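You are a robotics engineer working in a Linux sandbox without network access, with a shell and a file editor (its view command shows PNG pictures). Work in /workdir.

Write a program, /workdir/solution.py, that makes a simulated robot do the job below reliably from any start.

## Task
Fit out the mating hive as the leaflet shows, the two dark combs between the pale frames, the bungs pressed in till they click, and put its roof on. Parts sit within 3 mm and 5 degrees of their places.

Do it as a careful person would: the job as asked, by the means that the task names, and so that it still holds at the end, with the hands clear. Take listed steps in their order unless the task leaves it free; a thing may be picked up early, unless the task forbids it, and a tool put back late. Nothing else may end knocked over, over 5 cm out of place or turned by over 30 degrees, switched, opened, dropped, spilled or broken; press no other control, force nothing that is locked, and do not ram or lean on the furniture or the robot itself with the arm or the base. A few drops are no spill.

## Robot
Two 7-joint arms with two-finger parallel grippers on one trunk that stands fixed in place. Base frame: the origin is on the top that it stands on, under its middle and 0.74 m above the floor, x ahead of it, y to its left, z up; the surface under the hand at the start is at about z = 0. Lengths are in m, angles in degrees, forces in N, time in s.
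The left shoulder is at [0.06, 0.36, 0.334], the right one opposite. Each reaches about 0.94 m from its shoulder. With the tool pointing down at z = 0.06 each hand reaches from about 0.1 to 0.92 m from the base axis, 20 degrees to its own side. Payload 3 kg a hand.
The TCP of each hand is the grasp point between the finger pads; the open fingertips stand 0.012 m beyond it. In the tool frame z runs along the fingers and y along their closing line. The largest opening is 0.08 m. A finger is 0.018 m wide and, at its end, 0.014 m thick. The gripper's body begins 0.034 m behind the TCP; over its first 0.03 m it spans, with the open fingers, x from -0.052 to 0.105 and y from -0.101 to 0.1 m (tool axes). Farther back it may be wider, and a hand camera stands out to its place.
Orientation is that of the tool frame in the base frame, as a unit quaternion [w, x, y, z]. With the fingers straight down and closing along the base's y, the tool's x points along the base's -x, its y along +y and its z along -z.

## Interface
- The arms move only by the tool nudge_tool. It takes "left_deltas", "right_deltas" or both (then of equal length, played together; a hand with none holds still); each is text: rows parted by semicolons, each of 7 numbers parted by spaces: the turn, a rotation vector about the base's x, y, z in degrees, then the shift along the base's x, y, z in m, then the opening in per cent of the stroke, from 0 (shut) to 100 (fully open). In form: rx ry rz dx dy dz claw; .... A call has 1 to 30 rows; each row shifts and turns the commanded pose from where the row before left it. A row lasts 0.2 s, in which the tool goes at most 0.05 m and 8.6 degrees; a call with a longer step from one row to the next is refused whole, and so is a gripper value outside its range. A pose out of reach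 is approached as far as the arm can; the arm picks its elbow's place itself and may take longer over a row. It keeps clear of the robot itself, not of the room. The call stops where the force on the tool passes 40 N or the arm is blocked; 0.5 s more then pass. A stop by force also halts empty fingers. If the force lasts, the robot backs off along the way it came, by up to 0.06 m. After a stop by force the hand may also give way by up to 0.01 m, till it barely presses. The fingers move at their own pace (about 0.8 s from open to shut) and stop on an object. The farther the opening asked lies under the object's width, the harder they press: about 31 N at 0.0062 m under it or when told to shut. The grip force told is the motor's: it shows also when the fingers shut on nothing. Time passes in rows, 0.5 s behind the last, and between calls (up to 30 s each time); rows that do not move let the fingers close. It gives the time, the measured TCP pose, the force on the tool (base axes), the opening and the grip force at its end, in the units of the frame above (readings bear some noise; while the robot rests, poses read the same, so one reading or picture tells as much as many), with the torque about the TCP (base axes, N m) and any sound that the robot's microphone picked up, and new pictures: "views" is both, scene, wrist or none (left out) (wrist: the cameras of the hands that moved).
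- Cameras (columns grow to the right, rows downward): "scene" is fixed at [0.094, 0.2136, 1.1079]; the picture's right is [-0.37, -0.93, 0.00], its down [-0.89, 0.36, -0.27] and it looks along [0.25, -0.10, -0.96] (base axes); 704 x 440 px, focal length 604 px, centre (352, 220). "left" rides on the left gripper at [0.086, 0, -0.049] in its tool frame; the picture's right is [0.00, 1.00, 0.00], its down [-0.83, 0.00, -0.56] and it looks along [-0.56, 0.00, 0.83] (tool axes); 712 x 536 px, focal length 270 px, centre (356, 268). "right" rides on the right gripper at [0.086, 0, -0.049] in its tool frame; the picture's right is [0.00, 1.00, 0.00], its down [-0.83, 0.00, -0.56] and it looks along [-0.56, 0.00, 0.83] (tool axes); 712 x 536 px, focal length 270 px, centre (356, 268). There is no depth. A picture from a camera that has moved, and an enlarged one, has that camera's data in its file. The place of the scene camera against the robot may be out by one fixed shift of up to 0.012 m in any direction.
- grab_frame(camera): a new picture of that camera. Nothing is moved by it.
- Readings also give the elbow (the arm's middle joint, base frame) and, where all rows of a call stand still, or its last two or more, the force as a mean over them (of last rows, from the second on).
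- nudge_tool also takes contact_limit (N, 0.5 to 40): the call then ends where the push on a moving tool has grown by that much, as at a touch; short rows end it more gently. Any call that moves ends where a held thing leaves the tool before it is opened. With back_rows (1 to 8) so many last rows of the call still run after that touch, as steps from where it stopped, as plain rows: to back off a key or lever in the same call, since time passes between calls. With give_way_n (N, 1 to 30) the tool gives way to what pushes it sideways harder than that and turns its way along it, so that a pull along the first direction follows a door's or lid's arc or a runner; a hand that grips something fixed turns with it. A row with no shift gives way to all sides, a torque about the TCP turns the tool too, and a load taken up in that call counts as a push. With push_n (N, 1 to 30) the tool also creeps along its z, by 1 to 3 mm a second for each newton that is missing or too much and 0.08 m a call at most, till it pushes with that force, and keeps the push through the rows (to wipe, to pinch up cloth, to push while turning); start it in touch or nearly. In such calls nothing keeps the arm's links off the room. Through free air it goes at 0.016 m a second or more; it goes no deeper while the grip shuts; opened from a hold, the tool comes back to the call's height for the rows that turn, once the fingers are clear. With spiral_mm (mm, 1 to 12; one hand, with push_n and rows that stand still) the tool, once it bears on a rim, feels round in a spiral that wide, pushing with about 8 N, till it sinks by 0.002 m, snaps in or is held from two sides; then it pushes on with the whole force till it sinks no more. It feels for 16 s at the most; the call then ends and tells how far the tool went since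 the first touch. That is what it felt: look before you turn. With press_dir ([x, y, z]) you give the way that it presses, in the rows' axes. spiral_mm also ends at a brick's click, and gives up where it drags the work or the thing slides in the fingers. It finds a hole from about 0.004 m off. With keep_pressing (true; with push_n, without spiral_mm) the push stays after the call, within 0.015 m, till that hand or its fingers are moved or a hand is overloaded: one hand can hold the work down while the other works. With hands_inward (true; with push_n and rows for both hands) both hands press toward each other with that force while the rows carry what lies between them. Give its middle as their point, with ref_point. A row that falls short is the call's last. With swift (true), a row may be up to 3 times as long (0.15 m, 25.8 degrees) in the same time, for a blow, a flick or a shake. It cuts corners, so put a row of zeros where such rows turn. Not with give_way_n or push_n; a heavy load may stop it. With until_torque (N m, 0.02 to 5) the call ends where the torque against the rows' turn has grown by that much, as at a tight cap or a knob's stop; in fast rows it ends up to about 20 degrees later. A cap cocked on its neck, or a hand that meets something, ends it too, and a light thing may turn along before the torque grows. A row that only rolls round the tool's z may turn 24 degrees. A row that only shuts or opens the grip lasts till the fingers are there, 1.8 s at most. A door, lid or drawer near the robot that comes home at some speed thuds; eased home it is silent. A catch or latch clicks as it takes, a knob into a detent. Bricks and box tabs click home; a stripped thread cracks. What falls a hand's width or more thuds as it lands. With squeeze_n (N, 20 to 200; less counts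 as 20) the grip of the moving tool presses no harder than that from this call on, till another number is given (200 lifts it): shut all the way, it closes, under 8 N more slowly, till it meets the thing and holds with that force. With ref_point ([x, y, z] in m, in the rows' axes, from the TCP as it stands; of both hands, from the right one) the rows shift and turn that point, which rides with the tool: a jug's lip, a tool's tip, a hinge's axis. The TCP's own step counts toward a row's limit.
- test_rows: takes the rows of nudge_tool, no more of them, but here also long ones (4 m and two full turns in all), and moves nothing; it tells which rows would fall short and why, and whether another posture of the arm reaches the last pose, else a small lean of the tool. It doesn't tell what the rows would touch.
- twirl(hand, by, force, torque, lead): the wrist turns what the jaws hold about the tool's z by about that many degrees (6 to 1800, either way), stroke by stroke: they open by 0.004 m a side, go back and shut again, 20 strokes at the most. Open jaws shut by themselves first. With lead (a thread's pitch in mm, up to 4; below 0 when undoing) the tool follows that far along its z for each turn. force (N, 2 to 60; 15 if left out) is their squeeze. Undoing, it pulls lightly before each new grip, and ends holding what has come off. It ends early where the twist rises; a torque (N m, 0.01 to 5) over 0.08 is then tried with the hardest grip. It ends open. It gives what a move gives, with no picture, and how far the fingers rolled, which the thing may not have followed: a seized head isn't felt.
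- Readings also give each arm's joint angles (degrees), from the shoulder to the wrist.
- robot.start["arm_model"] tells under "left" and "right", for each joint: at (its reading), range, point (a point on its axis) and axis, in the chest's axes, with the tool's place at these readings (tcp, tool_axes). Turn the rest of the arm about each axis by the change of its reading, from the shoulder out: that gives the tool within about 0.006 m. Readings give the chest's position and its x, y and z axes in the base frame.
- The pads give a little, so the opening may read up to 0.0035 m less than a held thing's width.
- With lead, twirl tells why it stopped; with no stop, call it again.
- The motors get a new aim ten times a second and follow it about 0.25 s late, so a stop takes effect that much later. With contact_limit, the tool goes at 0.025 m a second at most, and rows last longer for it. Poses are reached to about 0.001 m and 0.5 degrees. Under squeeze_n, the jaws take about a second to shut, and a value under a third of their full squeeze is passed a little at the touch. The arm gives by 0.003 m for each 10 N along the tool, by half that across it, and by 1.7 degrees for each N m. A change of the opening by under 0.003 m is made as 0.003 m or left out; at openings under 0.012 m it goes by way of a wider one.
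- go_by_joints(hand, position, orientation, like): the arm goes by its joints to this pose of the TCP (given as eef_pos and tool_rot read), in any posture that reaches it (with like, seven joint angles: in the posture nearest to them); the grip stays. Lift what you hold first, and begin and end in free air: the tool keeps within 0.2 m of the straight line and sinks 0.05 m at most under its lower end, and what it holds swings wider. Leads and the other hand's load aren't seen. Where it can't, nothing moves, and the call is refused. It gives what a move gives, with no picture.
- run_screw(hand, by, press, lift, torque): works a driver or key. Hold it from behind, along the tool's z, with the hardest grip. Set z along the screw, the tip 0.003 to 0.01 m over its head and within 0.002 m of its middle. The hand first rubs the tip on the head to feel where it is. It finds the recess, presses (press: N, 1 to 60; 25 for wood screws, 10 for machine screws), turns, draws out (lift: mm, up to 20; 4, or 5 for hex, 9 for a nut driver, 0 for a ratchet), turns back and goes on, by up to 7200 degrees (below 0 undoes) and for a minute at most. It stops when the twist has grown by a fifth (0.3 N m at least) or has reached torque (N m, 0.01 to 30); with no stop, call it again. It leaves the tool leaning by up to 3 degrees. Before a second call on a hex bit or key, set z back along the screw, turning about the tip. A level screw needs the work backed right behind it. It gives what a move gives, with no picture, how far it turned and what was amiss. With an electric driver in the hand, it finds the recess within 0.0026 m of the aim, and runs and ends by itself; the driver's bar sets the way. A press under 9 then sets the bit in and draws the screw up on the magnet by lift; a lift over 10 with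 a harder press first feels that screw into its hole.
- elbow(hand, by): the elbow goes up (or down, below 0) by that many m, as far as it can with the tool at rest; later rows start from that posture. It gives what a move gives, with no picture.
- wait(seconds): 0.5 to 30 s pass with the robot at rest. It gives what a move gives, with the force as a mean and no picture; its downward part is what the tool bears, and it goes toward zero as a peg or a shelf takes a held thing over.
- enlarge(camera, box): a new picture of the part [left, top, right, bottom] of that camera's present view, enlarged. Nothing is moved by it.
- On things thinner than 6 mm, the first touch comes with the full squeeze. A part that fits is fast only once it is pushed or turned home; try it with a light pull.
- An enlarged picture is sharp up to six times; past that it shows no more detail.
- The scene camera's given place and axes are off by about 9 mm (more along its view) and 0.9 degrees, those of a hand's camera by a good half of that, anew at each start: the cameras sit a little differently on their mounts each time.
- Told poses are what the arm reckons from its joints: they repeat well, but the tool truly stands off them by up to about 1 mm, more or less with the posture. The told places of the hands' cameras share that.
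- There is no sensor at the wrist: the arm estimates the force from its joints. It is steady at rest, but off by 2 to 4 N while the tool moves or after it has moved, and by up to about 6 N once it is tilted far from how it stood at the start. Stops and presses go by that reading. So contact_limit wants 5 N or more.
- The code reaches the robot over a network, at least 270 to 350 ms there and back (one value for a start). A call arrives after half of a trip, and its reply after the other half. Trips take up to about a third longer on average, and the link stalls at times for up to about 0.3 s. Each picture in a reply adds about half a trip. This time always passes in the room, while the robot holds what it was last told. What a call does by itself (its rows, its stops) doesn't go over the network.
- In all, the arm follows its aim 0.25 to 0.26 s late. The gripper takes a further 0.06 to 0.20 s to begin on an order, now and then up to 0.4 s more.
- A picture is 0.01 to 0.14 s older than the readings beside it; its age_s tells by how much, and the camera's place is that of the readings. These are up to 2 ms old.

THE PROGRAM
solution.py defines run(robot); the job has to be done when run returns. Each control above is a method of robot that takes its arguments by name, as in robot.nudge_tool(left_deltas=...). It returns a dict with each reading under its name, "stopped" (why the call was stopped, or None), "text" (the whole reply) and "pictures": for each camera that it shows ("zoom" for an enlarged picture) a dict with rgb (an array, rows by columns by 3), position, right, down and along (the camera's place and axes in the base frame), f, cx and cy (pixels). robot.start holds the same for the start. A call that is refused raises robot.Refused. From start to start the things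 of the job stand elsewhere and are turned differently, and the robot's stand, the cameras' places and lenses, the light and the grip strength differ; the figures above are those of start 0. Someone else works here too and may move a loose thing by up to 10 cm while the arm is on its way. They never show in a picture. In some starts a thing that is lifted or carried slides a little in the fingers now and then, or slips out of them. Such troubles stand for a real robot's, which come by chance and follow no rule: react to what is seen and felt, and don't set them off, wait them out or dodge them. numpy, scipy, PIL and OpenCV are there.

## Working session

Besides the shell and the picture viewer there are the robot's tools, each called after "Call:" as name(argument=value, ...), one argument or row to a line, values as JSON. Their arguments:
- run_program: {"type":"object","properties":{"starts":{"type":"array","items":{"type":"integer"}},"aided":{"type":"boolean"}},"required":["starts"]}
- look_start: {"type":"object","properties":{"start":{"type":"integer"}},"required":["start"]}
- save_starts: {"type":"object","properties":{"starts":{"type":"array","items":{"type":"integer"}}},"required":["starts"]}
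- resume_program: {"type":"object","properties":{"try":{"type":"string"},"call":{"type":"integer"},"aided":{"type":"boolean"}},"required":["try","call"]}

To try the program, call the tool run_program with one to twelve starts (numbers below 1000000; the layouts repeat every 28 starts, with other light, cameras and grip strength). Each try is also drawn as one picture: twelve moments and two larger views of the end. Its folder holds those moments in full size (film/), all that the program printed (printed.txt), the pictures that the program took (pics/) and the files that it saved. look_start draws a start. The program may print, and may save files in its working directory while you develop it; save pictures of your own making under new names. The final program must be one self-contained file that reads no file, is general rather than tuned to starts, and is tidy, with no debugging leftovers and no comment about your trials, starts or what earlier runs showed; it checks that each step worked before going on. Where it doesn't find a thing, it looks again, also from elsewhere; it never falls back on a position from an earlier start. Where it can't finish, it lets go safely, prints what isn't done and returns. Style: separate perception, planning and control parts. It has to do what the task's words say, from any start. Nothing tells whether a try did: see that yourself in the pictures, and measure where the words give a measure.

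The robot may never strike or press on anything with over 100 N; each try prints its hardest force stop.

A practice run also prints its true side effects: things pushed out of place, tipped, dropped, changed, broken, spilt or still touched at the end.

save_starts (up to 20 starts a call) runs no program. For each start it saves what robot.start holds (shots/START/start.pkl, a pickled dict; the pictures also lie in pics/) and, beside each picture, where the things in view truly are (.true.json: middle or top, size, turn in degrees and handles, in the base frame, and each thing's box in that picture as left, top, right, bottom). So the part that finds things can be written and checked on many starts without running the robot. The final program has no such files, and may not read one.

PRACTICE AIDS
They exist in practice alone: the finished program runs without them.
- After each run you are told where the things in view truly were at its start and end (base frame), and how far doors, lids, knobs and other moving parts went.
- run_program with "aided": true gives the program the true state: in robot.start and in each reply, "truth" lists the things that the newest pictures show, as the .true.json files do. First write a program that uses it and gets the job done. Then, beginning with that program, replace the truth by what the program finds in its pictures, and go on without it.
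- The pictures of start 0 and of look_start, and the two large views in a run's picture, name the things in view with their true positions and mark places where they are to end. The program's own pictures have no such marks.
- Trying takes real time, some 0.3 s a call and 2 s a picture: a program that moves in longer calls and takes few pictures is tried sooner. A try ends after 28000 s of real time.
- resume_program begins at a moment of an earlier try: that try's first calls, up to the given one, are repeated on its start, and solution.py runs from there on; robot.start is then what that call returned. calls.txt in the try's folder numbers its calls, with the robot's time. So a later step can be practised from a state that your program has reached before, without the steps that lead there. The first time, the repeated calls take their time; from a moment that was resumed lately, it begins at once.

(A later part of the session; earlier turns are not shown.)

```bash
cd /workdir; cat src/d_detect.py src/e_arm.py
```

```text
class Search:
    """Looks for one shape in some views, by its colours first and then by its edges."""

    def __init__(self, shape, views, screens):
        self.shape, self.views, self.screens = shape, views, screens
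        self.gauges = [view.depth_gauge(screens) for view in views]

    def colour_scores(self, poses):
        """For each pose, how well the shape's colours are there and its main colour is not all round it."""
        rest, (around, one, two) = self.shape.resting(poses[0]), self.shape.surround
        kinds = np.r_[rest.materials, [""] * len(around)]
        materials = np.where(kinds == "", self.shape.material, kinds)
        rotations, places = poses[:, :3, :3], poses[:, None, :3, 3]
        world = np.vstack([rest.points, around]) @ rotations.transpose(0, 2, 1) + places
        sums, counts = np.zeros((2,) + world.shape[:2])
        for view, gauge in zip(self.views, self.gauges):
            eyes, pixels = (view.eye - places) @ rotations, view.project(world)
            facing = (unit(eyes - rest.points) * rest.normals).sum(2) > 0.15
            outline = (((eyes - around) * one).sum(2) > 0) != (((eyes - around) * two).sum(2) > 0)
            likeness, lead = view.suits(pixels.transpose(1, 0, 2), materials).T, gauge(world, pixels)
            explained = lead < np.where(kinds == "", 1.0, 0.02)
            weights = np.hstack([facing, outline]) * (lead > 0) * (1 - likeness * explained)
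            sums += weights * np.abs(likeness - (kinds == ""))
            counts += weights
        means = {kind: (sums[:, kinds == kind].sum(1) + 1.5) / (counts[:, kinds == kind].sum(1) + 4.0)
                 for kind in set(kinds)}
        return means.pop("") * np.mean(list(means.values()), axis=0)

    def _seeds(self, rest, low, high, step):
        """Poses on a grid, wherever there is room and the views show the colour of the shape's middle."""
        mark = apply(rest.pose, rest.mark)
        spots = np.dstack(np.meshgrid(*(np.arange(a, b, step) for a, b in zip(low, high)), mark[2]))
        votes, voters = np.zeros((2,) + spots.shape[:2])
        for view, gauge in zip(self.views, self.gauges):
            pixels = view.project(spots)
            seen = gauge(spots, pixels) > 0.02
            votes += seen * cv2.dilate(sample(view.likeness(rest.mark_material), pixels) * seen, np.ones((3, 3)))
            voters += seen
        spots = spots[votes > 0.5 * np.maximum(voters, 1)]
        spots = spots[~self.screens.hide(np.array([0, 0, 100.0]), spots * [1, 1, 0] + [0, 0, 0.03])]
        turns = [turn("z", yaw) @ shift(*-mark) @ rest.pose for yaw in range(0, 360 // self.shape.symmetry, 15)]
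        poses = np.tile(turns, (len(spots), 1, 1))
        poses[:, :3, 3] += np.repeat(spots, len(turns), axis=0)
        return poses

    def _climb(self, pose, step):
        """The pose near a seed whose colours suit best, and its score."""
        random, middle = np.random.default_rng(0), apply(pose, self.shape.middle)
        for width in (1.0, 0.6, 0.3):
            twists = width * random.standard_normal((50, 3)) * (step, step, np.radians(7))
            twists[0] = 0
            moves = np.tile(np.eye(4), (len(twists), 1, 1))
            moves[:, :3, :3], moves[:, :2, 3] = about("z", twists[:, 2]), twists[:, :2]
            poses = shift(*middle) @ moves @ shift(*-middle) @ pose
            scores = self.colour_scores(poses)
            pose = poses[scores.argmax()]
        return pose, scores.max()

    def _peaks(self, poses, scores, count):
        """The best of some poses that lie well apart from each other and not inside another thing."""
        ends = np.array(self.shape.extent) @ poses[:, :3, :3].transpose(0, 2, 1) + poses[:, None, :3, 3]
        radius = max(0.02, 0.15 * np.linalg.norm(np.ptp(self.shape.extent, axis=0)))
        left, peaks = np.array(scores), []
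        while len(peaks) < count and left.max() > max(0.2, 0.6 * scores[peaks].max(initial=0)):
            index = left.argmax()
            free = self.shape.bulk.at(poses[index]).clearance(self.screens) > -15 * MM
            left[np.linalg.norm(ends - ends[index], axis=2).max(1) < (radius if free else radius / 2)] = 0
            peaks += [index] * int(free)
        return peaks

    def settle(self, pose, sigma):
        """Fit the edges from a pose and rate the result by edges and colours."""
        fit = fit_edges(self.shape, pose, self.views, self.screens, upright_frame(self.shape, pose), sigma)
        fit.colour = self.colour_scores(fit.pose[None])[0]
        return fit

    def best(self, low, high, sigma):
        """The best fit of the shape, lying as it can, with its middle in a rectangle of the table."""
        step = np.clip(np.median(np.ptp(self.shape.extent, axis=0)) / 12, 7 * MM, 20 * MM)
        leads, best = [], Fit(np.eye(4))
        for seeds in filter(len, (self._seeds(rest, low, high, step) for rest in self.shape.rests)):
            scores = np.concatenate([self.colour_scores(seeds[i:i + 1000]) for i in range(0, len(seeds), 1000)])
            leads += [self._climb(seeds[index], step) for index in self._peaks(seeds, scores, 8)]
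        for index in self._peaks(*columns(leads), 6) if leads else ():
            pose, score = leads[index]
            if score > best.quality:
                best = max(best, self.settle(pose, sigma), key=lambda fit: fit.quality)
        return best


class Watch:
    """Keeps the scene in step with what the pictures show."""

    # How far a pose may be off, in mm along and degrees about x, y and z.
    LYING = (3, 3, 1, 0.3, 0.3, 2)
    STANDING = (3, 3, 3, 1.5, 1.5, 2)
    STEADY = (1.5, 1.5, 1, 0.15, 0.15, 0.3)
    HELD = ((2, 0.5, 2, 0.6, 3, 0.6), (8, 0.7, 8, 1, 12, 1))
    LOOSE = ((4, 4, 4, 3, 3, 3), (8, 8, 8, 8, 8, 8))

    def __init__(self, scene):
        self.scene = scene

    def _search(self, thing, views):
        return Search(thing.shape, views, self.scene.screens([thing]))

    def first_sight_of_hive(self, views):
        """Find the hive before the cameras are aligned, when each view has to stand alone."""
        fits = [self._search(self.scene.hive, [view]).best((0.15, -0.6), (0.7, 0.6), (6, 6, 3, 0.5, 0.5, 3))
                for view in views]
        best = max(fits, key=lambda fit: fit.quality)
        if best.clear and best.quality > 0.2:
            self.scene.hive.pose, self.scene.centre = best.pose, best.pose[:3, 3] * [1, 1, 0]

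    def find(self, thing, views, near=None):
        """Search for a thing all over the table, or near a point. Its pose is None if it isn't seen."""
        low, high = self.scene.work_area() if near is None else (near[:2] - 0.14, near[:2] + 0.14)
        fit = self._search(thing, views).best(low, high, self.LYING)
        self.scene.set_pose(thing, fit.pose if fit.sure else None)
        return fit.sure

    def follow(self, thing, view):
        """Measure a thing anew, searching round its place if it has left. Returns whether it is seen."""
        fit = self._search(thing, [view]).settle(thing.pose, self.STANDING if thing.pose[2, 3] > 5 * MM else self.LYING)
        if fit.sure:
            thing.pose = fit.pose
        return fit.sure or self.find(thing, [view], thing.middle)

    def notice_changes(self, view, skip=()):
        """Search anew for the things that are in plain view but not at their places. Returns those."""
        gone = []
        for thing in self.scene.known(list(skip) + self.scene.fitted):
            fit = self._search(thing, [view]).settle(thing.pose, self.LYING)
            if fit.count > 0.15 * len(thing.shape.edges[0]) and fit.support < 0.45 and fit.colour < 0.45:
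                gone.append(thing)
        for thing in gone:
            self.find(thing, [view], thing.middle)
        return gone

    def steady_pose(self, thing, view, screens):
        """The pose of a thing that stands still as this view shows it, or None."""
        screens = Boxes.join([screens, self.scene.screens([thing])])
        fit = fit_edges(thing.shape, thing.pose, [view], screens, upright_frame(thing.shape, thing.pose), self.STEADY)
        return fit.pose if fit.clear else None

    def free_pose(self, shape, pose, view, frame, sigmas, skip=()):
        """The pose of a thing in a hand or in the hive, tried with growing freedom, or None."""
        best = Fit(pose)
        for sigma in sigmas:
            fit = fit_edges(shape, pose, [view], self.scene.screens(skip), frame, sigma)
            best = fit if fit.support > best.support + 0.05 else best
            if best.support > 0.8:
                break
        return best.pose if best.clear else None


# =====================================================================================
# Planning
# =====================================================================================

class Arm:
    """The kinematics of one arm. Joint angles are given as the robot reads them."""

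    UPPER = np.array([0.0825, 0, 0.316])
    FORE = np.array([-0.0825, 0, 0.384])
    WRIST = np.array([-0.088, 0, 0.207])
    RADII = np.array([0.085, 0.065, 0.06, 0.062, 0.062, 0.062, 0.06, 0.06, 0.062, 0.062, 0.058, 0.058, 0.055,
                      0.06, 0.052, 0.052])
    TRUNK = slice(0, 8)
    LIMB = slice(6, None)
    STRAIN_LIMIT = 7.0
    ROLLS = np.radians(np.arange(-207.0, 118.0, 2.0))

    def __init__(self, model, chest):
        self.shoulder = np.array(model["point"][0]) + chest
        self.limits = np.array(model["range"])
        mirror = np.sign(model["axis"][0][2])
        self.signs = np.array([mirror, 1, mirror, 1, mirror, 1, mirror])

    def links(self, joints):
        """The orientations of the seven links, for one posture or many."""
        angles = np.radians(np.asarray(joints) * self.signs)
        return list(itertools.accumulate((about(axis, angles[..., i]) for i, axis in enumerate("zyzyzyz")), np.matmul))

    def tool(self, joints):
        links = self.links(joints)
        pose = np.tile(np.eye(4), np.shape(joints)[:-1] + (1, 1))
        pose[..., :3, 3] = self.shoulder + links[2] @ self.UPPER + links[3] @ self.FORE + links[5] @ self.WRIST
        pose[..., :3, :3] = links[6]
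        return pose

    def spheres(self, joints):
        """Centres of the spheres (of RADII) that cover the arm from its foot to its wrist."""
        links = self.links(joints)
        elbow = self.shoulder + links[2] @ self.UPPER
        wrist, shoulder = elbow + links[3] @ self.FORE, self.shoulder + 0 * elbow
        side = self.signs[0] * links[4][..., 1]
        return np.stack([shoulder - [0, 0, 0.3], shoulder - [0, 0, 0.2], shoulder - [0, 0, 0.11],
                         shoulder + 0.07 * links[1][..., 1], shoulder - 0.07 * links[1][..., 1],
                         shoulder + 0.1 * links[1][..., 2], shoulder + 0.19 * links[1][..., 2],
                         shoulder + 0.27 * links[1][..., 2], elbow + 0.055 * links[3][..., 1],
                         elbow - 0.055 * links[3][..., 1], wrist - 0.28 * links[3][..., 2],
                         wrist - 0.19 * links[3][..., 2], wrist - 0.1 * links[3][..., 2] + 0.06 * side, wrist,
                         wrist + 0.07 * side, wrist + links[5] @ [-0.088, 0, -0.03]], axis=-2)

    def follow(self, joints, poses):
        """The postures that track poses with the least joint motion, as the arm does, from several first postures."""
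        path = []
        for pose in poses:
            for _ in range(2):
                links = self.links(joints)
                upper, fore, wrist = links[2] @ self.UPPER, links[3] @ self.FORE, links[5] @ self.WRIST
                levers = np.stack([upper + fore + wrist] * 3 + [fore + wrist, wrist, wrist, 0 * wrist], axis=1)
                axes = np.stack([link[..., 1 if i % 2 else 2] for i, link in enumerate(links)], axis=1)
                jacobian = np.concatenate([np.cross(axes, levers), axes], axis=2) * self.signs[:, None]
                twist = Rotation.from_matrix(pose[:3, :3] @ links[6].transpose(0, 2, 1)).as_rotvec()
                error = np.hstack([pose[:3, 3] - self.shoulder - levers[:, 0], twist])[..., None]
                damped = jacobian.transpose(0, 2, 1) @ jacobian + 1e-5 * np.eye(6)
                joints = joints + np.degrees(jacobian @ np.linalg.solve(damped, error))[..., 0]
            path.append(joints)
        return np.stack(path, axis=1)

    def postures(self, tool):
        """All postures within the joints' ranges that put the tool at a pose."""
        roll = np.tile(self.ROLLS * self.signs[6], 2)
        hand = tool[:3, :3] @ about("z", -roll)
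        back = (self.shoulder - tool[:3, 3]) @ hand + self.WRIST
        upper, fore = np.linalg.norm(self.UPPER), np.linalg.norm(self.FORE)
        straight = np.arctan2(self.UPPER[0], self.UPPER[2]) - np.arctan2(self.FORE[0], self.FORE[2])
        with np.errstate(invalid="ignore", divide="ignore"):
            bend = straight + np.arccos(((back ** 2).sum(1) - upper ** 2 - fore ** 2) / (2 * upper * fore))
            seen = -(about("y", -bend) @ self.UPPER + self.FORE)
            twist = np.arcsin(-back[:, 1] / seen[:, 0])
        twist[len(self.ROLLS):] = np.pi - twist[len(self.ROLLS):]
        nod = np.arctan2(seen[:, 0] * np.cos(twist), seen[:, 2]) - np.arctan2(back[:, 0], back[:, 2])
        top = hand @ about("y", -nod) @ about("z", -twist) @ about("y", -bend)
        lean = np.arccos(np.clip(top[:, 2, 2], -1, 1))
        solutions = [np.stack([np.arctan2(s * top[:, 1, 2], s * top[:, 0, 2]), s * lean,
                               np.arctan2(s * top[:, 2, 1], -s * top[:, 2, 0]), bend, twist, nod, roll], axis=1)
                     for s in (1, -1)]
        joints = np.degrees(np.vstack(solutions)) * self.signs
        middle = self.limits.mean(1)
        joints = middle + wrap(joints - middle)
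        return joints[((joints > self.limits[:, 0]) & (joints < self.limits[:, 1])).all(1)]

    def strain(self, joints):
        """How awkward postures are: near a joint's end, the elbow swung or low, the wrist flipped."""
        room = np.minimum(joints - self.limits[:, 0], self.limits[:, 1] - joints)
        room[..., 3] = np.minimum(2.5 * room[..., 3], 1.5 * (joints[..., 3] - 35))
        links = self.links(joints)
        elbow_height = (links[2] @ self.UPPER)[..., 2]
        return (12 * np.exp(-np.maximum(room, -50) / 8).sum(-1) + 2 * links[3][..., 2, 1] ** 2
                + (joints[..., 2] / 100) ** 2 + (joints[..., 4] / 100) ** 2
                + 30 * np.maximum(0.15 - elbow_height, 0) + np.maximum(20 - joints[..., 5], 0) / 10)

    def easy_postures(self, tool, count=8):
        """The easiest postures for a pose that differ well from each other."""
        joints = self.postures(tool)
        strain = self.strain(joints)
        chosen = []
        for index in np.argsort(strain)[:(strain < self.STRAIN_LIMIT).sum()]:
            if len(chosen) < count and all(np.abs(joints[index] - other).max() > 15 for other in chosen):
                chosen.append(joints[index])
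        return np.array(chosen).reshape(-1, 7)
```

```bash
cd /workdir; cat src/f_planner.py
```

```text
@dataclass
class Grasp:
    hold: Hold
    tool: np.ndarray  # the tool's pose in the thing's frame
    cost: float

    @property
    def opening(self):
        return (self.hold.width + self.hold.spare) * MM


@dataclass
class Stroke:
    """A straight way of the tool between free air and a thing."""
    path: np.ndarray  # the postures from the contact to the entry
    rest: np.ndarray  # the other arm's posture meanwhile
    entry: np.ndarray
    contact: np.ndarray
    cost: float


@dataclass
class Meeting:
    """The other hand takes a thing over."""
    grasp: Grasp
    arrive: Stroke = None
    leave: Stroke = None


@dataclass
class Slide:
    """One hand presses on a thing and moves it over the table."""
    hand: object
    stroke: Stroke
    motion: np.ndarray
    cost: float


@dataclass
class Transfer:
    """One hand takes a thing and sets it down at a target."""
    hand: object
    grasp: Grasp
    pick: Stroke = None  # None if the hand has it already
    place: Stroke = None
    target: np.ndarray = None
    cost: float = 0.0
    meeting: Meeting = None
    final: bool = False  # whether the target is the part's seat


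def tool_down(position, yaw, tilt=0.0):
    """The fingers down; a tilt above 0 lifts the camera's side."""
    return shift(*position) @ turn("z", yaw) @ turn("y", 180 + tilt)


def tool_for_view(mount, target, yaw, pitch, distance):
    """The tool pose that aims its camera at a point, pitched from straight down toward the yaw."""
    tool = tool_down((0, 0, 0), yaw, np.degrees(np.arccos(mount[2, 2])) - pitch)
    return shift(*(target - apply(tool @ mount, [0, 0, distance]))) @ tool


def grasps(holds, pose, tilts=(0, 15, -15, 30, -30, 38, 45)):
    """The ways to pinch a thing from above, where its closing line lies about level."""
    for hold, flip, tilt in itertools.product(holds, (0, 180), tilts):
        closing = pose[:3, :3] @ turn("z", hold.axis)[:3, 0]
        if abs(closing[2]) < 0.3:
            point = apply(pose, np.array(hold.point) * MM)
            reach = (12 * np.cos(np.radians(tilt)) + 9 * np.sin(np.radians(abs(tilt)))) * MM
            point[2] = max(point[2] - hold.depth * MM, 0.7 * MM) + reach
            tool = tool_down(point, heading(closing) - 90 + flip, tilt)
            yield Grasp(hold, inverse(pose) @ tool, hold.cost + (tilt / 22) ** 2 + (tilt < 0) * 0.3)


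def release_height(part, grasp):
    """How far over its seat the fingers have to let a part go."""
    tips = finger_boxes(grasp.opening).at(part.seat @ grasp.tool).corners()[:, 2].min()
    return max(part.finger_floor * MM - tips, 0.0)


def sphere_gap(boxes, centres, radii):
    distances = boxes.distance(centres.reshape(-1, 3)).reshape(centres.shape[:-1])
    return (distances - radii).min()


class Planner:
    """Finds postures, ways and grasps that keep clear of the things and of the robot itself."""

    CARRY_HEIGHT = 0.27
    EASY = 6.5  # the cost of a transfer up to which no detour is sought

    def __init__(self, scene, hands):
        self.scene, self.hands = scene, hands

    def other(self, hand):
        return next(other for other in self.hands if other is not hand)

    # ----- clearance

    def arm_clearance(self, hand, postures, body, obstacles, rest):
        """The least gap of an arm to the things, and of it and its hand to the robot."""
        other = self.other(hand)
        mine, theirs = hand.arm.spheres(postures), other.arm.spheres(rest)
        my_hand, their_hand = body.along(hand.arm.tool(postures)), other.body.at(other.arm.tool(rest))
        radii, limb, trunk = Arm.RADII, Arm.LIMB, Arm.TRUNK
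        between = np.linalg.norm(mine[:, :, None] - theirs, axis=3) - radii[:, None] - radii
        own = min(sphere_gap(body, apply(inverse(tool), centres[trunk]), radii[trunk])
                  for tool, centres in zip(hand.arm.tool(postures), mine))
        return min(sphere_gap(Boxes.join([obstacles, their_hand]), mine[:, limb], radii[limb]), between.min(), own,
                   sphere_gap(my_hand, theirs, radii), my_hand.clearance(their_hand))

    def stroke(self, hand, way, opening, obstacles, rests=None):
        """The easiest postures for a way of the tool, given from the contact back to the entry, or None."""
        contact, entry = way[-2:]
        poses = way[:1] + [pose for a, b in zip(way, way[1:]) for pose in line(a, b, step=0.025)]
        fingers = finger_boxes(opening).along(poses).clearance(obstacles)
        palm = PALM.along(poses).clearance(obstacles)
        first = hand.arm.easy_postures(way[0]) if fingers > 0 and palm > 2 * MM else []
        if not len(first):
            return None
        paths = hand.arm.follow(first, poses)
        strains = hand.arm.strain(paths).max(1)
        tightness = 3 * np.exp(-palm / 0.005) + np.exp(-fingers / 0.002)
        rests = rests or (self.rest(self.other(hand)), self.rest(self.other(hand), contact))
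        best = None
        for index in np.argsort(strains)[:(strains < Arm.STRAIN_LIMIT).sum()]:
            for effort, rest in enumerate(rests):
                cost = strains[index] + tightness + effort
                if best is None or cost + 0.4 < best.cost:
                    room = self.arm_clearance(hand, paths[index], hand_boxes(opening), obstacles, rest)
                    cost += 4 * np.exp(-room / 0.012)
                    if room > 5 * MM and (best is None or cost < best.cost):
                        best = Stroke(paths[index], rest, entry, contact, cost)
        return best

    # ----- ways through free air

    def rest(self, hand, work=None):
        """A posture in which an idle arm is out of the way; with work, its shoulder turns its slim side there."""
        side, shoulder = hand.side, hand.arm.shoulder
        outward = max(side * (self.scene.centre[1] - shoulder[1]) + 0.45, 0.0)
        if work is None:
            offset = [0.32, side * outward, 0.08]
            return hand.arm.easy_postures(tool_down(shoulder + offset, heading(offset)))[0]
        offset = [0.15, side * max(outward, 0.15), 0.25]
        joints = hand.arm.postures(tool_down(shoulder + offset, heading(offset)))
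        facing = hand.arm.signs[0] * joints[:, 0] - 0.7 * heading(work[:3, 3] - shoulder)
        return joints[(hand.arm.strain(joints) + np.abs(facing) / 3).argmin()]

    def posture(self, hand, tools):
        """The easiest clear posture for any of several tool poses, and that pose."""
        obstacles, rest = self.scene.obstacles([hand.load]), self.other(hand).joints
        options = [(hand.arm.strain(joints) + np.abs(joints - hand.joints).max() / 150, joints, tool)
                   for tool in tools if hand.body.at(tool).clearance(obstacles) >= 0.025
                   for joints in hand.arm.easy_postures(tool, 3)]
        for _, joints, tool in sorted(options, key=lambda option: option[0]):
            if self.arm_clearance(hand, joints[None], hand.body, obstacles, rest) > 0.025:
                return joints, tool
        raise Trouble(f"the {hand.name} arm has no clear posture there")

    def viewpoint(self, hand, target, yaws, pitches, distances):
        """The easiest posture and tool pose among some ways of looking at a point."""
        return self.posture(hand, [tool_for_view(hand.mount, np.array(target), *way)
                                   for way in itertools.product(yaws, pitches, distances)])

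    def leg_clearance(self, hand, start, end, obstacles):
        """The least gap on the straight way in joint space."""
        postures = np.linspace(start, end, 3 + int(np.abs(end - start).max() / 4))
        tools = hand.arm.tool(postures)
        places = tools[:, :3, 3]
        if (np.linalg.norm(places - np.linspace(places[0], places[-1], len(places)), axis=1).max() > 0.16
                or places[:, 2].min() < min(places[0, 2], places[-1, 2]) - 0.035):
            return -1.0
        room = hand.body.along(tools).clearance(obstacles)
        if room < 0:
            return room
        return min(room, self.arm_clearance(hand, postures, hand.body, obstacles, self.other(hand).joints))

    def route(self, hand, goal):
        """Postures by which an arm gets to a goal."""
        obstacles = self.scene.obstacles([hand.load])
        nodes = [np.array(hand.joints), goal]
        needed = [min(0.025, 0.8 * self.leg_clearance(hand, node, node, obstacles) - 0.5 * MM) for node in nodes]
        offsets = [(0, 0, 0.08), (0, 0, 0.18), (0.1, 0, 0.1), (-0.1, 0, 0.1), (0, 0.15, 0.02), (0, -0.15, 0.02),
                   (0, 0.15, 0.12), (0, -0.15, 0.12), (0.05, 0.1, 0.05), (0.05, -0.1, 0.05)]
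        for node, offset in itertools.product(nodes[:2], offsets):
            tool = hand.arm.tool(node)
            via = hand.arm.follow(node[None], line(tool, shift(*offset) @ tool, step=0.05))[0, -1]
            if hand.arm.strain(via) < Arm.STRAIN_LIMIT:
                nodes.append(via)
        nodes += [(nodes[0] + goal) / 2] + ([] if self.scene.centre is None else [self.rest(hand)])
        needed += [0.025] * (len(nodes) - 2)
        queue, settled = [(0.0, [0])], set()
        while queue:
            _, path = heapq.heappop(queue)
            here, before = path[-1], path[max(len(path) - 2, 0)]
            if here in settled or here and (self.leg_clearance(hand, nodes[before], nodes[here], obstacles)
                                            < min(needed[before], needed[here])):
                continue
            if here == 1:
                return [nodes[index] for index in path[1:]]
            settled.add(here)
            for onward in set(range(len(nodes))) - settled:
                stops = np.array([nodes[index] for index in path + [onward, 1]])
                heapq.heappush(queue, (np.abs(np.diff(stops, axis=0)).max(1).sum() + 30 * len(path), path + [onward]))
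        raise Trouble(f"the {hand.name} arm has no clear way")

    # ----- taking and setting down

    def reach(self, hand, contact, least_rise, opening, obstacles):
        """A stroke down from the height for carrying or, where the robot is in its own way, from lower."""
        for penalty, rise in enumerate((max(self.CARRY_HEIGHT - contact[2, 3], least_rise), least_rise)):
            stroke = self.stroke(hand, [contact, raised(contact, rise)], opening, obstacles)
            if stroke:
                stroke.cost += 2 * penalty
                return stroke
        return None

    def pick(self, hand, thing, grasp):
        contact = thing.pose @ grasp.tool
        if (finger_boxes((grasp.hold.width + 2) * MM).at(contact).clearance(thing.boxes) < 0
                or PALM.at(contact).clearance(thing.boxes) < 3 * MM):
            return None
        return self.reach(hand, contact, 0.12, grasp.opening, self.scene.obstacles([thing]))

    def place(self, hand, thing, grasp, targets):
        """The best stroke that sets a held thing down at one of the targets, and that target."""
        obstacles, options = self.scene.obstacles([thing]), []
        for target in targets:
            contact = raised(target @ grasp.tool, release_height(thing, grasp))
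            rise = 0.07 if thing.shape is GATE else max((HIVE_RIM + 20) * MM - target[2, 3], 0.08)
            stroke = self.reach(hand, contact, rise, (grasp.hold.width + 1) * MM, obstacles)
            options += [(stroke, target)] if stroke else []
        return min(options, key=lambda option: option[0].cost, default=(None, None))

    def openers(self, thing, holds):
        """Transfers that so far have only a hand and a grasp."""
        return [Transfer(hand, grasp, cost=grasp.cost) for grasp in grasps(holds, thing.pose) for hand in self.hands]

    def with_picks(self, thing, plans):
        """Those of some transfers whose hands can take the thing, the easiest first."""
        strokes = [(plan, self.pick(plan.hand, thing, plan.grasp)) for plan in plans]
        return sorted((replace(plan, pick=stroke, cost=plan.cost + stroke.cost) for plan, stroke in strokes if stroke),
                      key=lambda plan: plan.cost)

    def with_place(self, thing, plan, targets):
        place, target = self.place(plan.hand, thing, plan.grasp, targets)
        return place and replace(plan, place=place, target=target, cost=plan.cost + place.cost)

    def complete(self, thing, plans, targets):
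        """The best of some transfers, given easiest first, that can go on to one of the targets, or None."""
        best = None
        for plan in plans:
            if best and plan.cost + 0.3 > best.cost:
                break
            best = min(filter(None, (best, self.with_place(thing, plan, targets))), key=lambda p: p.cost, default=None)
        return best

    def to_seat(self, part):
        """The easiest way to bring a part from where it is, maybe in a hand, to its seat, or None."""
        held = [Transfer(hand, hand.grasp) for hand in self.hands if hand.load is part]
        plans = held or self.openers(part, [hold for hold in part.holds if hold.fits])
        if part.shape is not GATE or held and held[0].grasp.hold is KNOB:
            plan = self.complete(part, held or self.with_picks(part, plans), self.scene.seats(part))
            return plan and replace(plan, final=True)
        plans = self.with_hand_overs(part, plans, (2 if held else 8) * MM)
        for plan in (plans if held else self.with_picks(part, plans))[:6]:
            meeting = self.meeting(plan.hand, plan.grasp, plan.meeting.grasp)
            if meeting:
                return replace(plan, meeting=meeting, final=True)
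        return None

    # ----- the gate lies flat, so one hand lifts it by its edges and the other takes the knob

    def with_hand_overs(self, gate, plans, least_gap):
        """Those of some transfers that leave room for the other hand to take the knob and go on to the seat."""
        seat = self.scene.seats(gate)[0]
        knobs = [knob for knob in grasps([KNOB], seat, tilts=(0, -5, -10, -15)) if knob.tool[0, 0] < 0]
        ends = list(filter(None, (self.with_place(gate, Transfer(hand, knob), [seat])
                                  for hand in self.hands for knob in knobs)))
        results = []
        for plan in plans:
            giver = hand_boxes(plan.grasp.opening).at(plan.grasp.tool)
            rooms = [(giver.clearance(hand_boxes(end.grasp.opening).at(end.grasp.tool)), end)
                     for end in ends if end.hand is not plan.hand]
            options = [(0.5 * end.cost + 3 * np.exp(-room / 0.008), end) for room, end in rooms if room > least_gap]
            if options:
                cost, end = min(options, key=lambda option: option[0])
                results.append(replace(plan, place=end.place, target=seat, cost=plan.cost + cost,
                                       meeting=Meeting(end.grasp)))
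        return results

    def meeting(self, giver, edges, knob):
        """Where and how the two hands meet in free air."""
        taker, obstacles, best = self.other(giver), self.scene.obstacles(), None
        middle = np.clip(self.scene.hive.pose[1, 3], -0.05, 0.05)
        for x, lean, swing in itertools.product((0.42, 0.5), (45, 30, 60), (0, -30, 30)):
            pose = shift(x, middle, 0.3) @ turn("z", swing - 90 * taker.side) @ turn("y", -lean)
            pose = pose @ turn("z", 180 * (edges.tool[0, 2] > 0))
            give, take = pose @ edges.tool, pose @ knob.tool
            held = giver.arm.easy_postures(give, 1)
            arrive = len(held) and self.stroke(taker, [take, take @ shift(z=-0.08)], knob.opening, obstacles, [held[0]])
            leave = arrive and self.stroke(giver, [give, give @ shift(z=-0.08)], edges.opening, obstacles,
                                           [arrive.path[0]])
            if leave and (best is None or arrive.cost + leave.cost < best.arrive.cost + best.leave.cost):
                best = Meeting(knob, arrive, leave)
                if arrive.cost + leave.cost < 3:
                    break
        return best

    # ----- making room

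    def next_move(self, part):
        """The thing to move next for fitting a part, and the way: straight to the seat if that is easy enough."""
        direct = self.to_seat(part)
        if part.pose is not None and (direct is None or direct.cost > self.EASY):
            limit = min(direct.cost - 2, self.EASY + 1.5) if direct else np.inf
            detour = self.slide(part, limit) or self.relay(part, part, limit)
            if detour and (direct is None or detour.cost < direct.cost):
                return part, detour
            for thing in self.neighbours(part) if direct is None else ():
                relay = self.helps(part, thing, None) and self.relay(thing, part, np.inf)
                if relay:
                    return thing, relay
        if direct is None:
            raise Trouble(f"there is no way to take the {part.name} to its seat")
        return part, direct

    def neighbours(self, part):
        """The other parts that stand on the table near a part, the nearest first."""
        loose = [other for other in self.scene.known(self.scene.fitted + [part])
                 if other in self.scene.parts and other.stands_alone]
        gaps = [(other.boxes.clearance(part.boxes, 0.15), other) for other in loose]
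        return [other for distance, other in sorted(gaps, key=lambda entry: entry[0]) if distance < 0.12]

    def helps(self, part, moved, spot):
        """Whether a part can be taken, or slid free, once another thing stands at a spot."""
        with moved.imagined_at(spot):
            return bool(self.to_seat(part) or self.slide(part, np.inf))

    def outreach(self, pose):
        """How far a place lies from the nearer arm's foot."""
        return min(np.linalg.norm((pose[:3, 3] - hand.arm.shoulder)[:2]) for hand in self.hands)

    def slide(self, part, limit):
        """A way to slide a flat part to where bringing it to its seat costs less than the limit, or None."""
        presses = self.presses(part)
        if not presses:
            return None
        plans = self.openers(part, part.holds)
        plans = (self.with_hand_overs(part, plans, 12 * MM) if part.shape is GATE
                 else filter(None, (self.with_place(part, plan, self.scene.seats(part)) for plan in plans)))
        plans = sorted(plans, key=lambda plan: plan.cost)[:40]
        obstacles, options = self.scene.obstacles([part], table=False), []
        needed = min(part.boxes.clearance(obstacles) - 0.5 * MM, 6 * MM)
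        for distance, way in itertools.product((0.03, 0.05, 0.075, 0.1, 0.14, 0.19), range(0, 360, 15)):
            motion = shift(*distance * turn("z", way)[:3, 0])
            end = motion @ part.pose
            if part.shape.boxes.along(line(part.pose, end, 0.01)).clearance(obstacles) > needed:
                rooms = [hand_boxes(plan.grasp.opening).at(end @ plan.grasp.tool).clearance(obstacles) for plan in plans]
                roomy = sorted(((plan.cost + 10 * np.exp(-room / 0.01), plan) for room, plan in zip(rooms, plans)
                                if room > 7 * MM), key=lambda entry: entry[0])
                effort = 8 * distance + 30 * max(0.3 - self.outreach(end), 0)
                options += [(effort + roomy[0][0], effort, motion, [plan for _, plan in roomy[:6]])] if roomy else []
        rated = []
        for _, effort, motion, plans in sorted(options, key=lambda option: option[0])[:40]:
            with part.imagined_at(motion @ part.pose):
                rated += [(effort + plan.cost, motion) for plan in self.with_picks(part, plans)[:1] if plan.cost < limit]
        slides = (self.press_and_slide(part, presses, motion) for _, motion in sorted(rated, key=lambda r: r[0])[:12])
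        return next(filter(None, slides), None)

    def presses(self, part):
        """The easiest ways to set the shut fingertips on a part, as slides that go nowhere yet."""
        obstacles, slides = self.scene.obstacles([part]), []
        for (rank, pad), yaw, tilt in itertools.product(enumerate(part.pads), range(0, 360, 30), (0, 25)):
            contact = raised(tool_down(apply(part.pose, np.array(pad) * MM), yaw, tilt), (13.5 + tilt / 15) * MM)
            for hand in self.hands if hand_boxes(0).at(raised(contact, 6 * MM)).clearance(part.boxes) > 0 else ():
                stroke = self.stroke(hand, [contact, raised(contact, 0.12)], 0.0, obstacles)
                slides += [Slide(hand, stroke, np.eye(4), stroke.cost + 0.6 * min(rank, 1) + tilt / 20)] if stroke else []
        return sorted(slides, key=lambda slide: slide.cost)[:16]

    def press_and_slide(self, part, presses, motion):
        obstacles, slides = self.scene.obstacles([part]), []
        for press in presses:
            contact = press.stroke.contact
            way = [raised(motion @ contact, 0.12), motion @ contact, contact, raised(contact, 0.12)]
            stroke = self.stroke(press.hand, way, 0.0, obstacles)
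            slides += [Slide(press.hand, stroke, motion, stroke.cost + press.cost)] if stroke else []
        return min(slides, key=lambda slide: slide.cost, default=None)

    def free_spots(self, thing, near):
        """Places on the table where a thing can stand and be taken up again, the best first."""
        obstacles, hive = self.scene.obstacles([thing], table=False), self.scene.hive.pose
        tall = Boxes.join(other.boxes for other in self.scene.known([thing]) if other.shape is not BUNG)
        front, spots = apply(hive, [-0.1, 0, 0]), []
        for x, y, yaw in itertools.product(np.arange(0.2, 0.68, 0.04), np.arange(-0.56, 0.6, 0.04), (0, 90)):
            spot = shift(x, self.scene.centre[1] + y, 0) @ turn("z", yaw)
            boxes, outreach = thing.shape.boxes.at(spot), self.outreach(spot)
            if outreach > 0.24 and np.linalg.norm(spot[:3, 3] - front) > 0.22 and boxes.clearance(obstacles) > 0.02:
                spots.append((3 * np.exp(-boxes.clearance(tall, 0.1) / 0.04) + 12 * max(0.34 - outreach, 0)
                              + np.linalg.norm(spot[:3, 3] - near), spot))
        return [spot for _, spot in sorted(spots, key=lambda entry: entry[0])]

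    def relay(self, moved, part, limit):
        """A way to set a thing down on a free spot from which it can be fitted, and which frees a part; or None."""
        picks = self.with_picks(moved, self.openers(moved, moved.holds)) if moved.stands_alone else []
        tries = 3
        for spot in self.free_spots(moved, moved.middle)[:30] if picks else ():
            plan = self.complete(moved, picks[:12], [spot, spot @ turn("z", 180)])
            with moved.imagined_at(spot):
                onward = plan and self.to_seat(moved)
            if onward and onward.cost < min(limit, self.EASY + 1.5):
                if moved is part or self.helps(part, moved, spot):
                    return plan
                tries -= 1
                if not tries:
                    break
        return None
```

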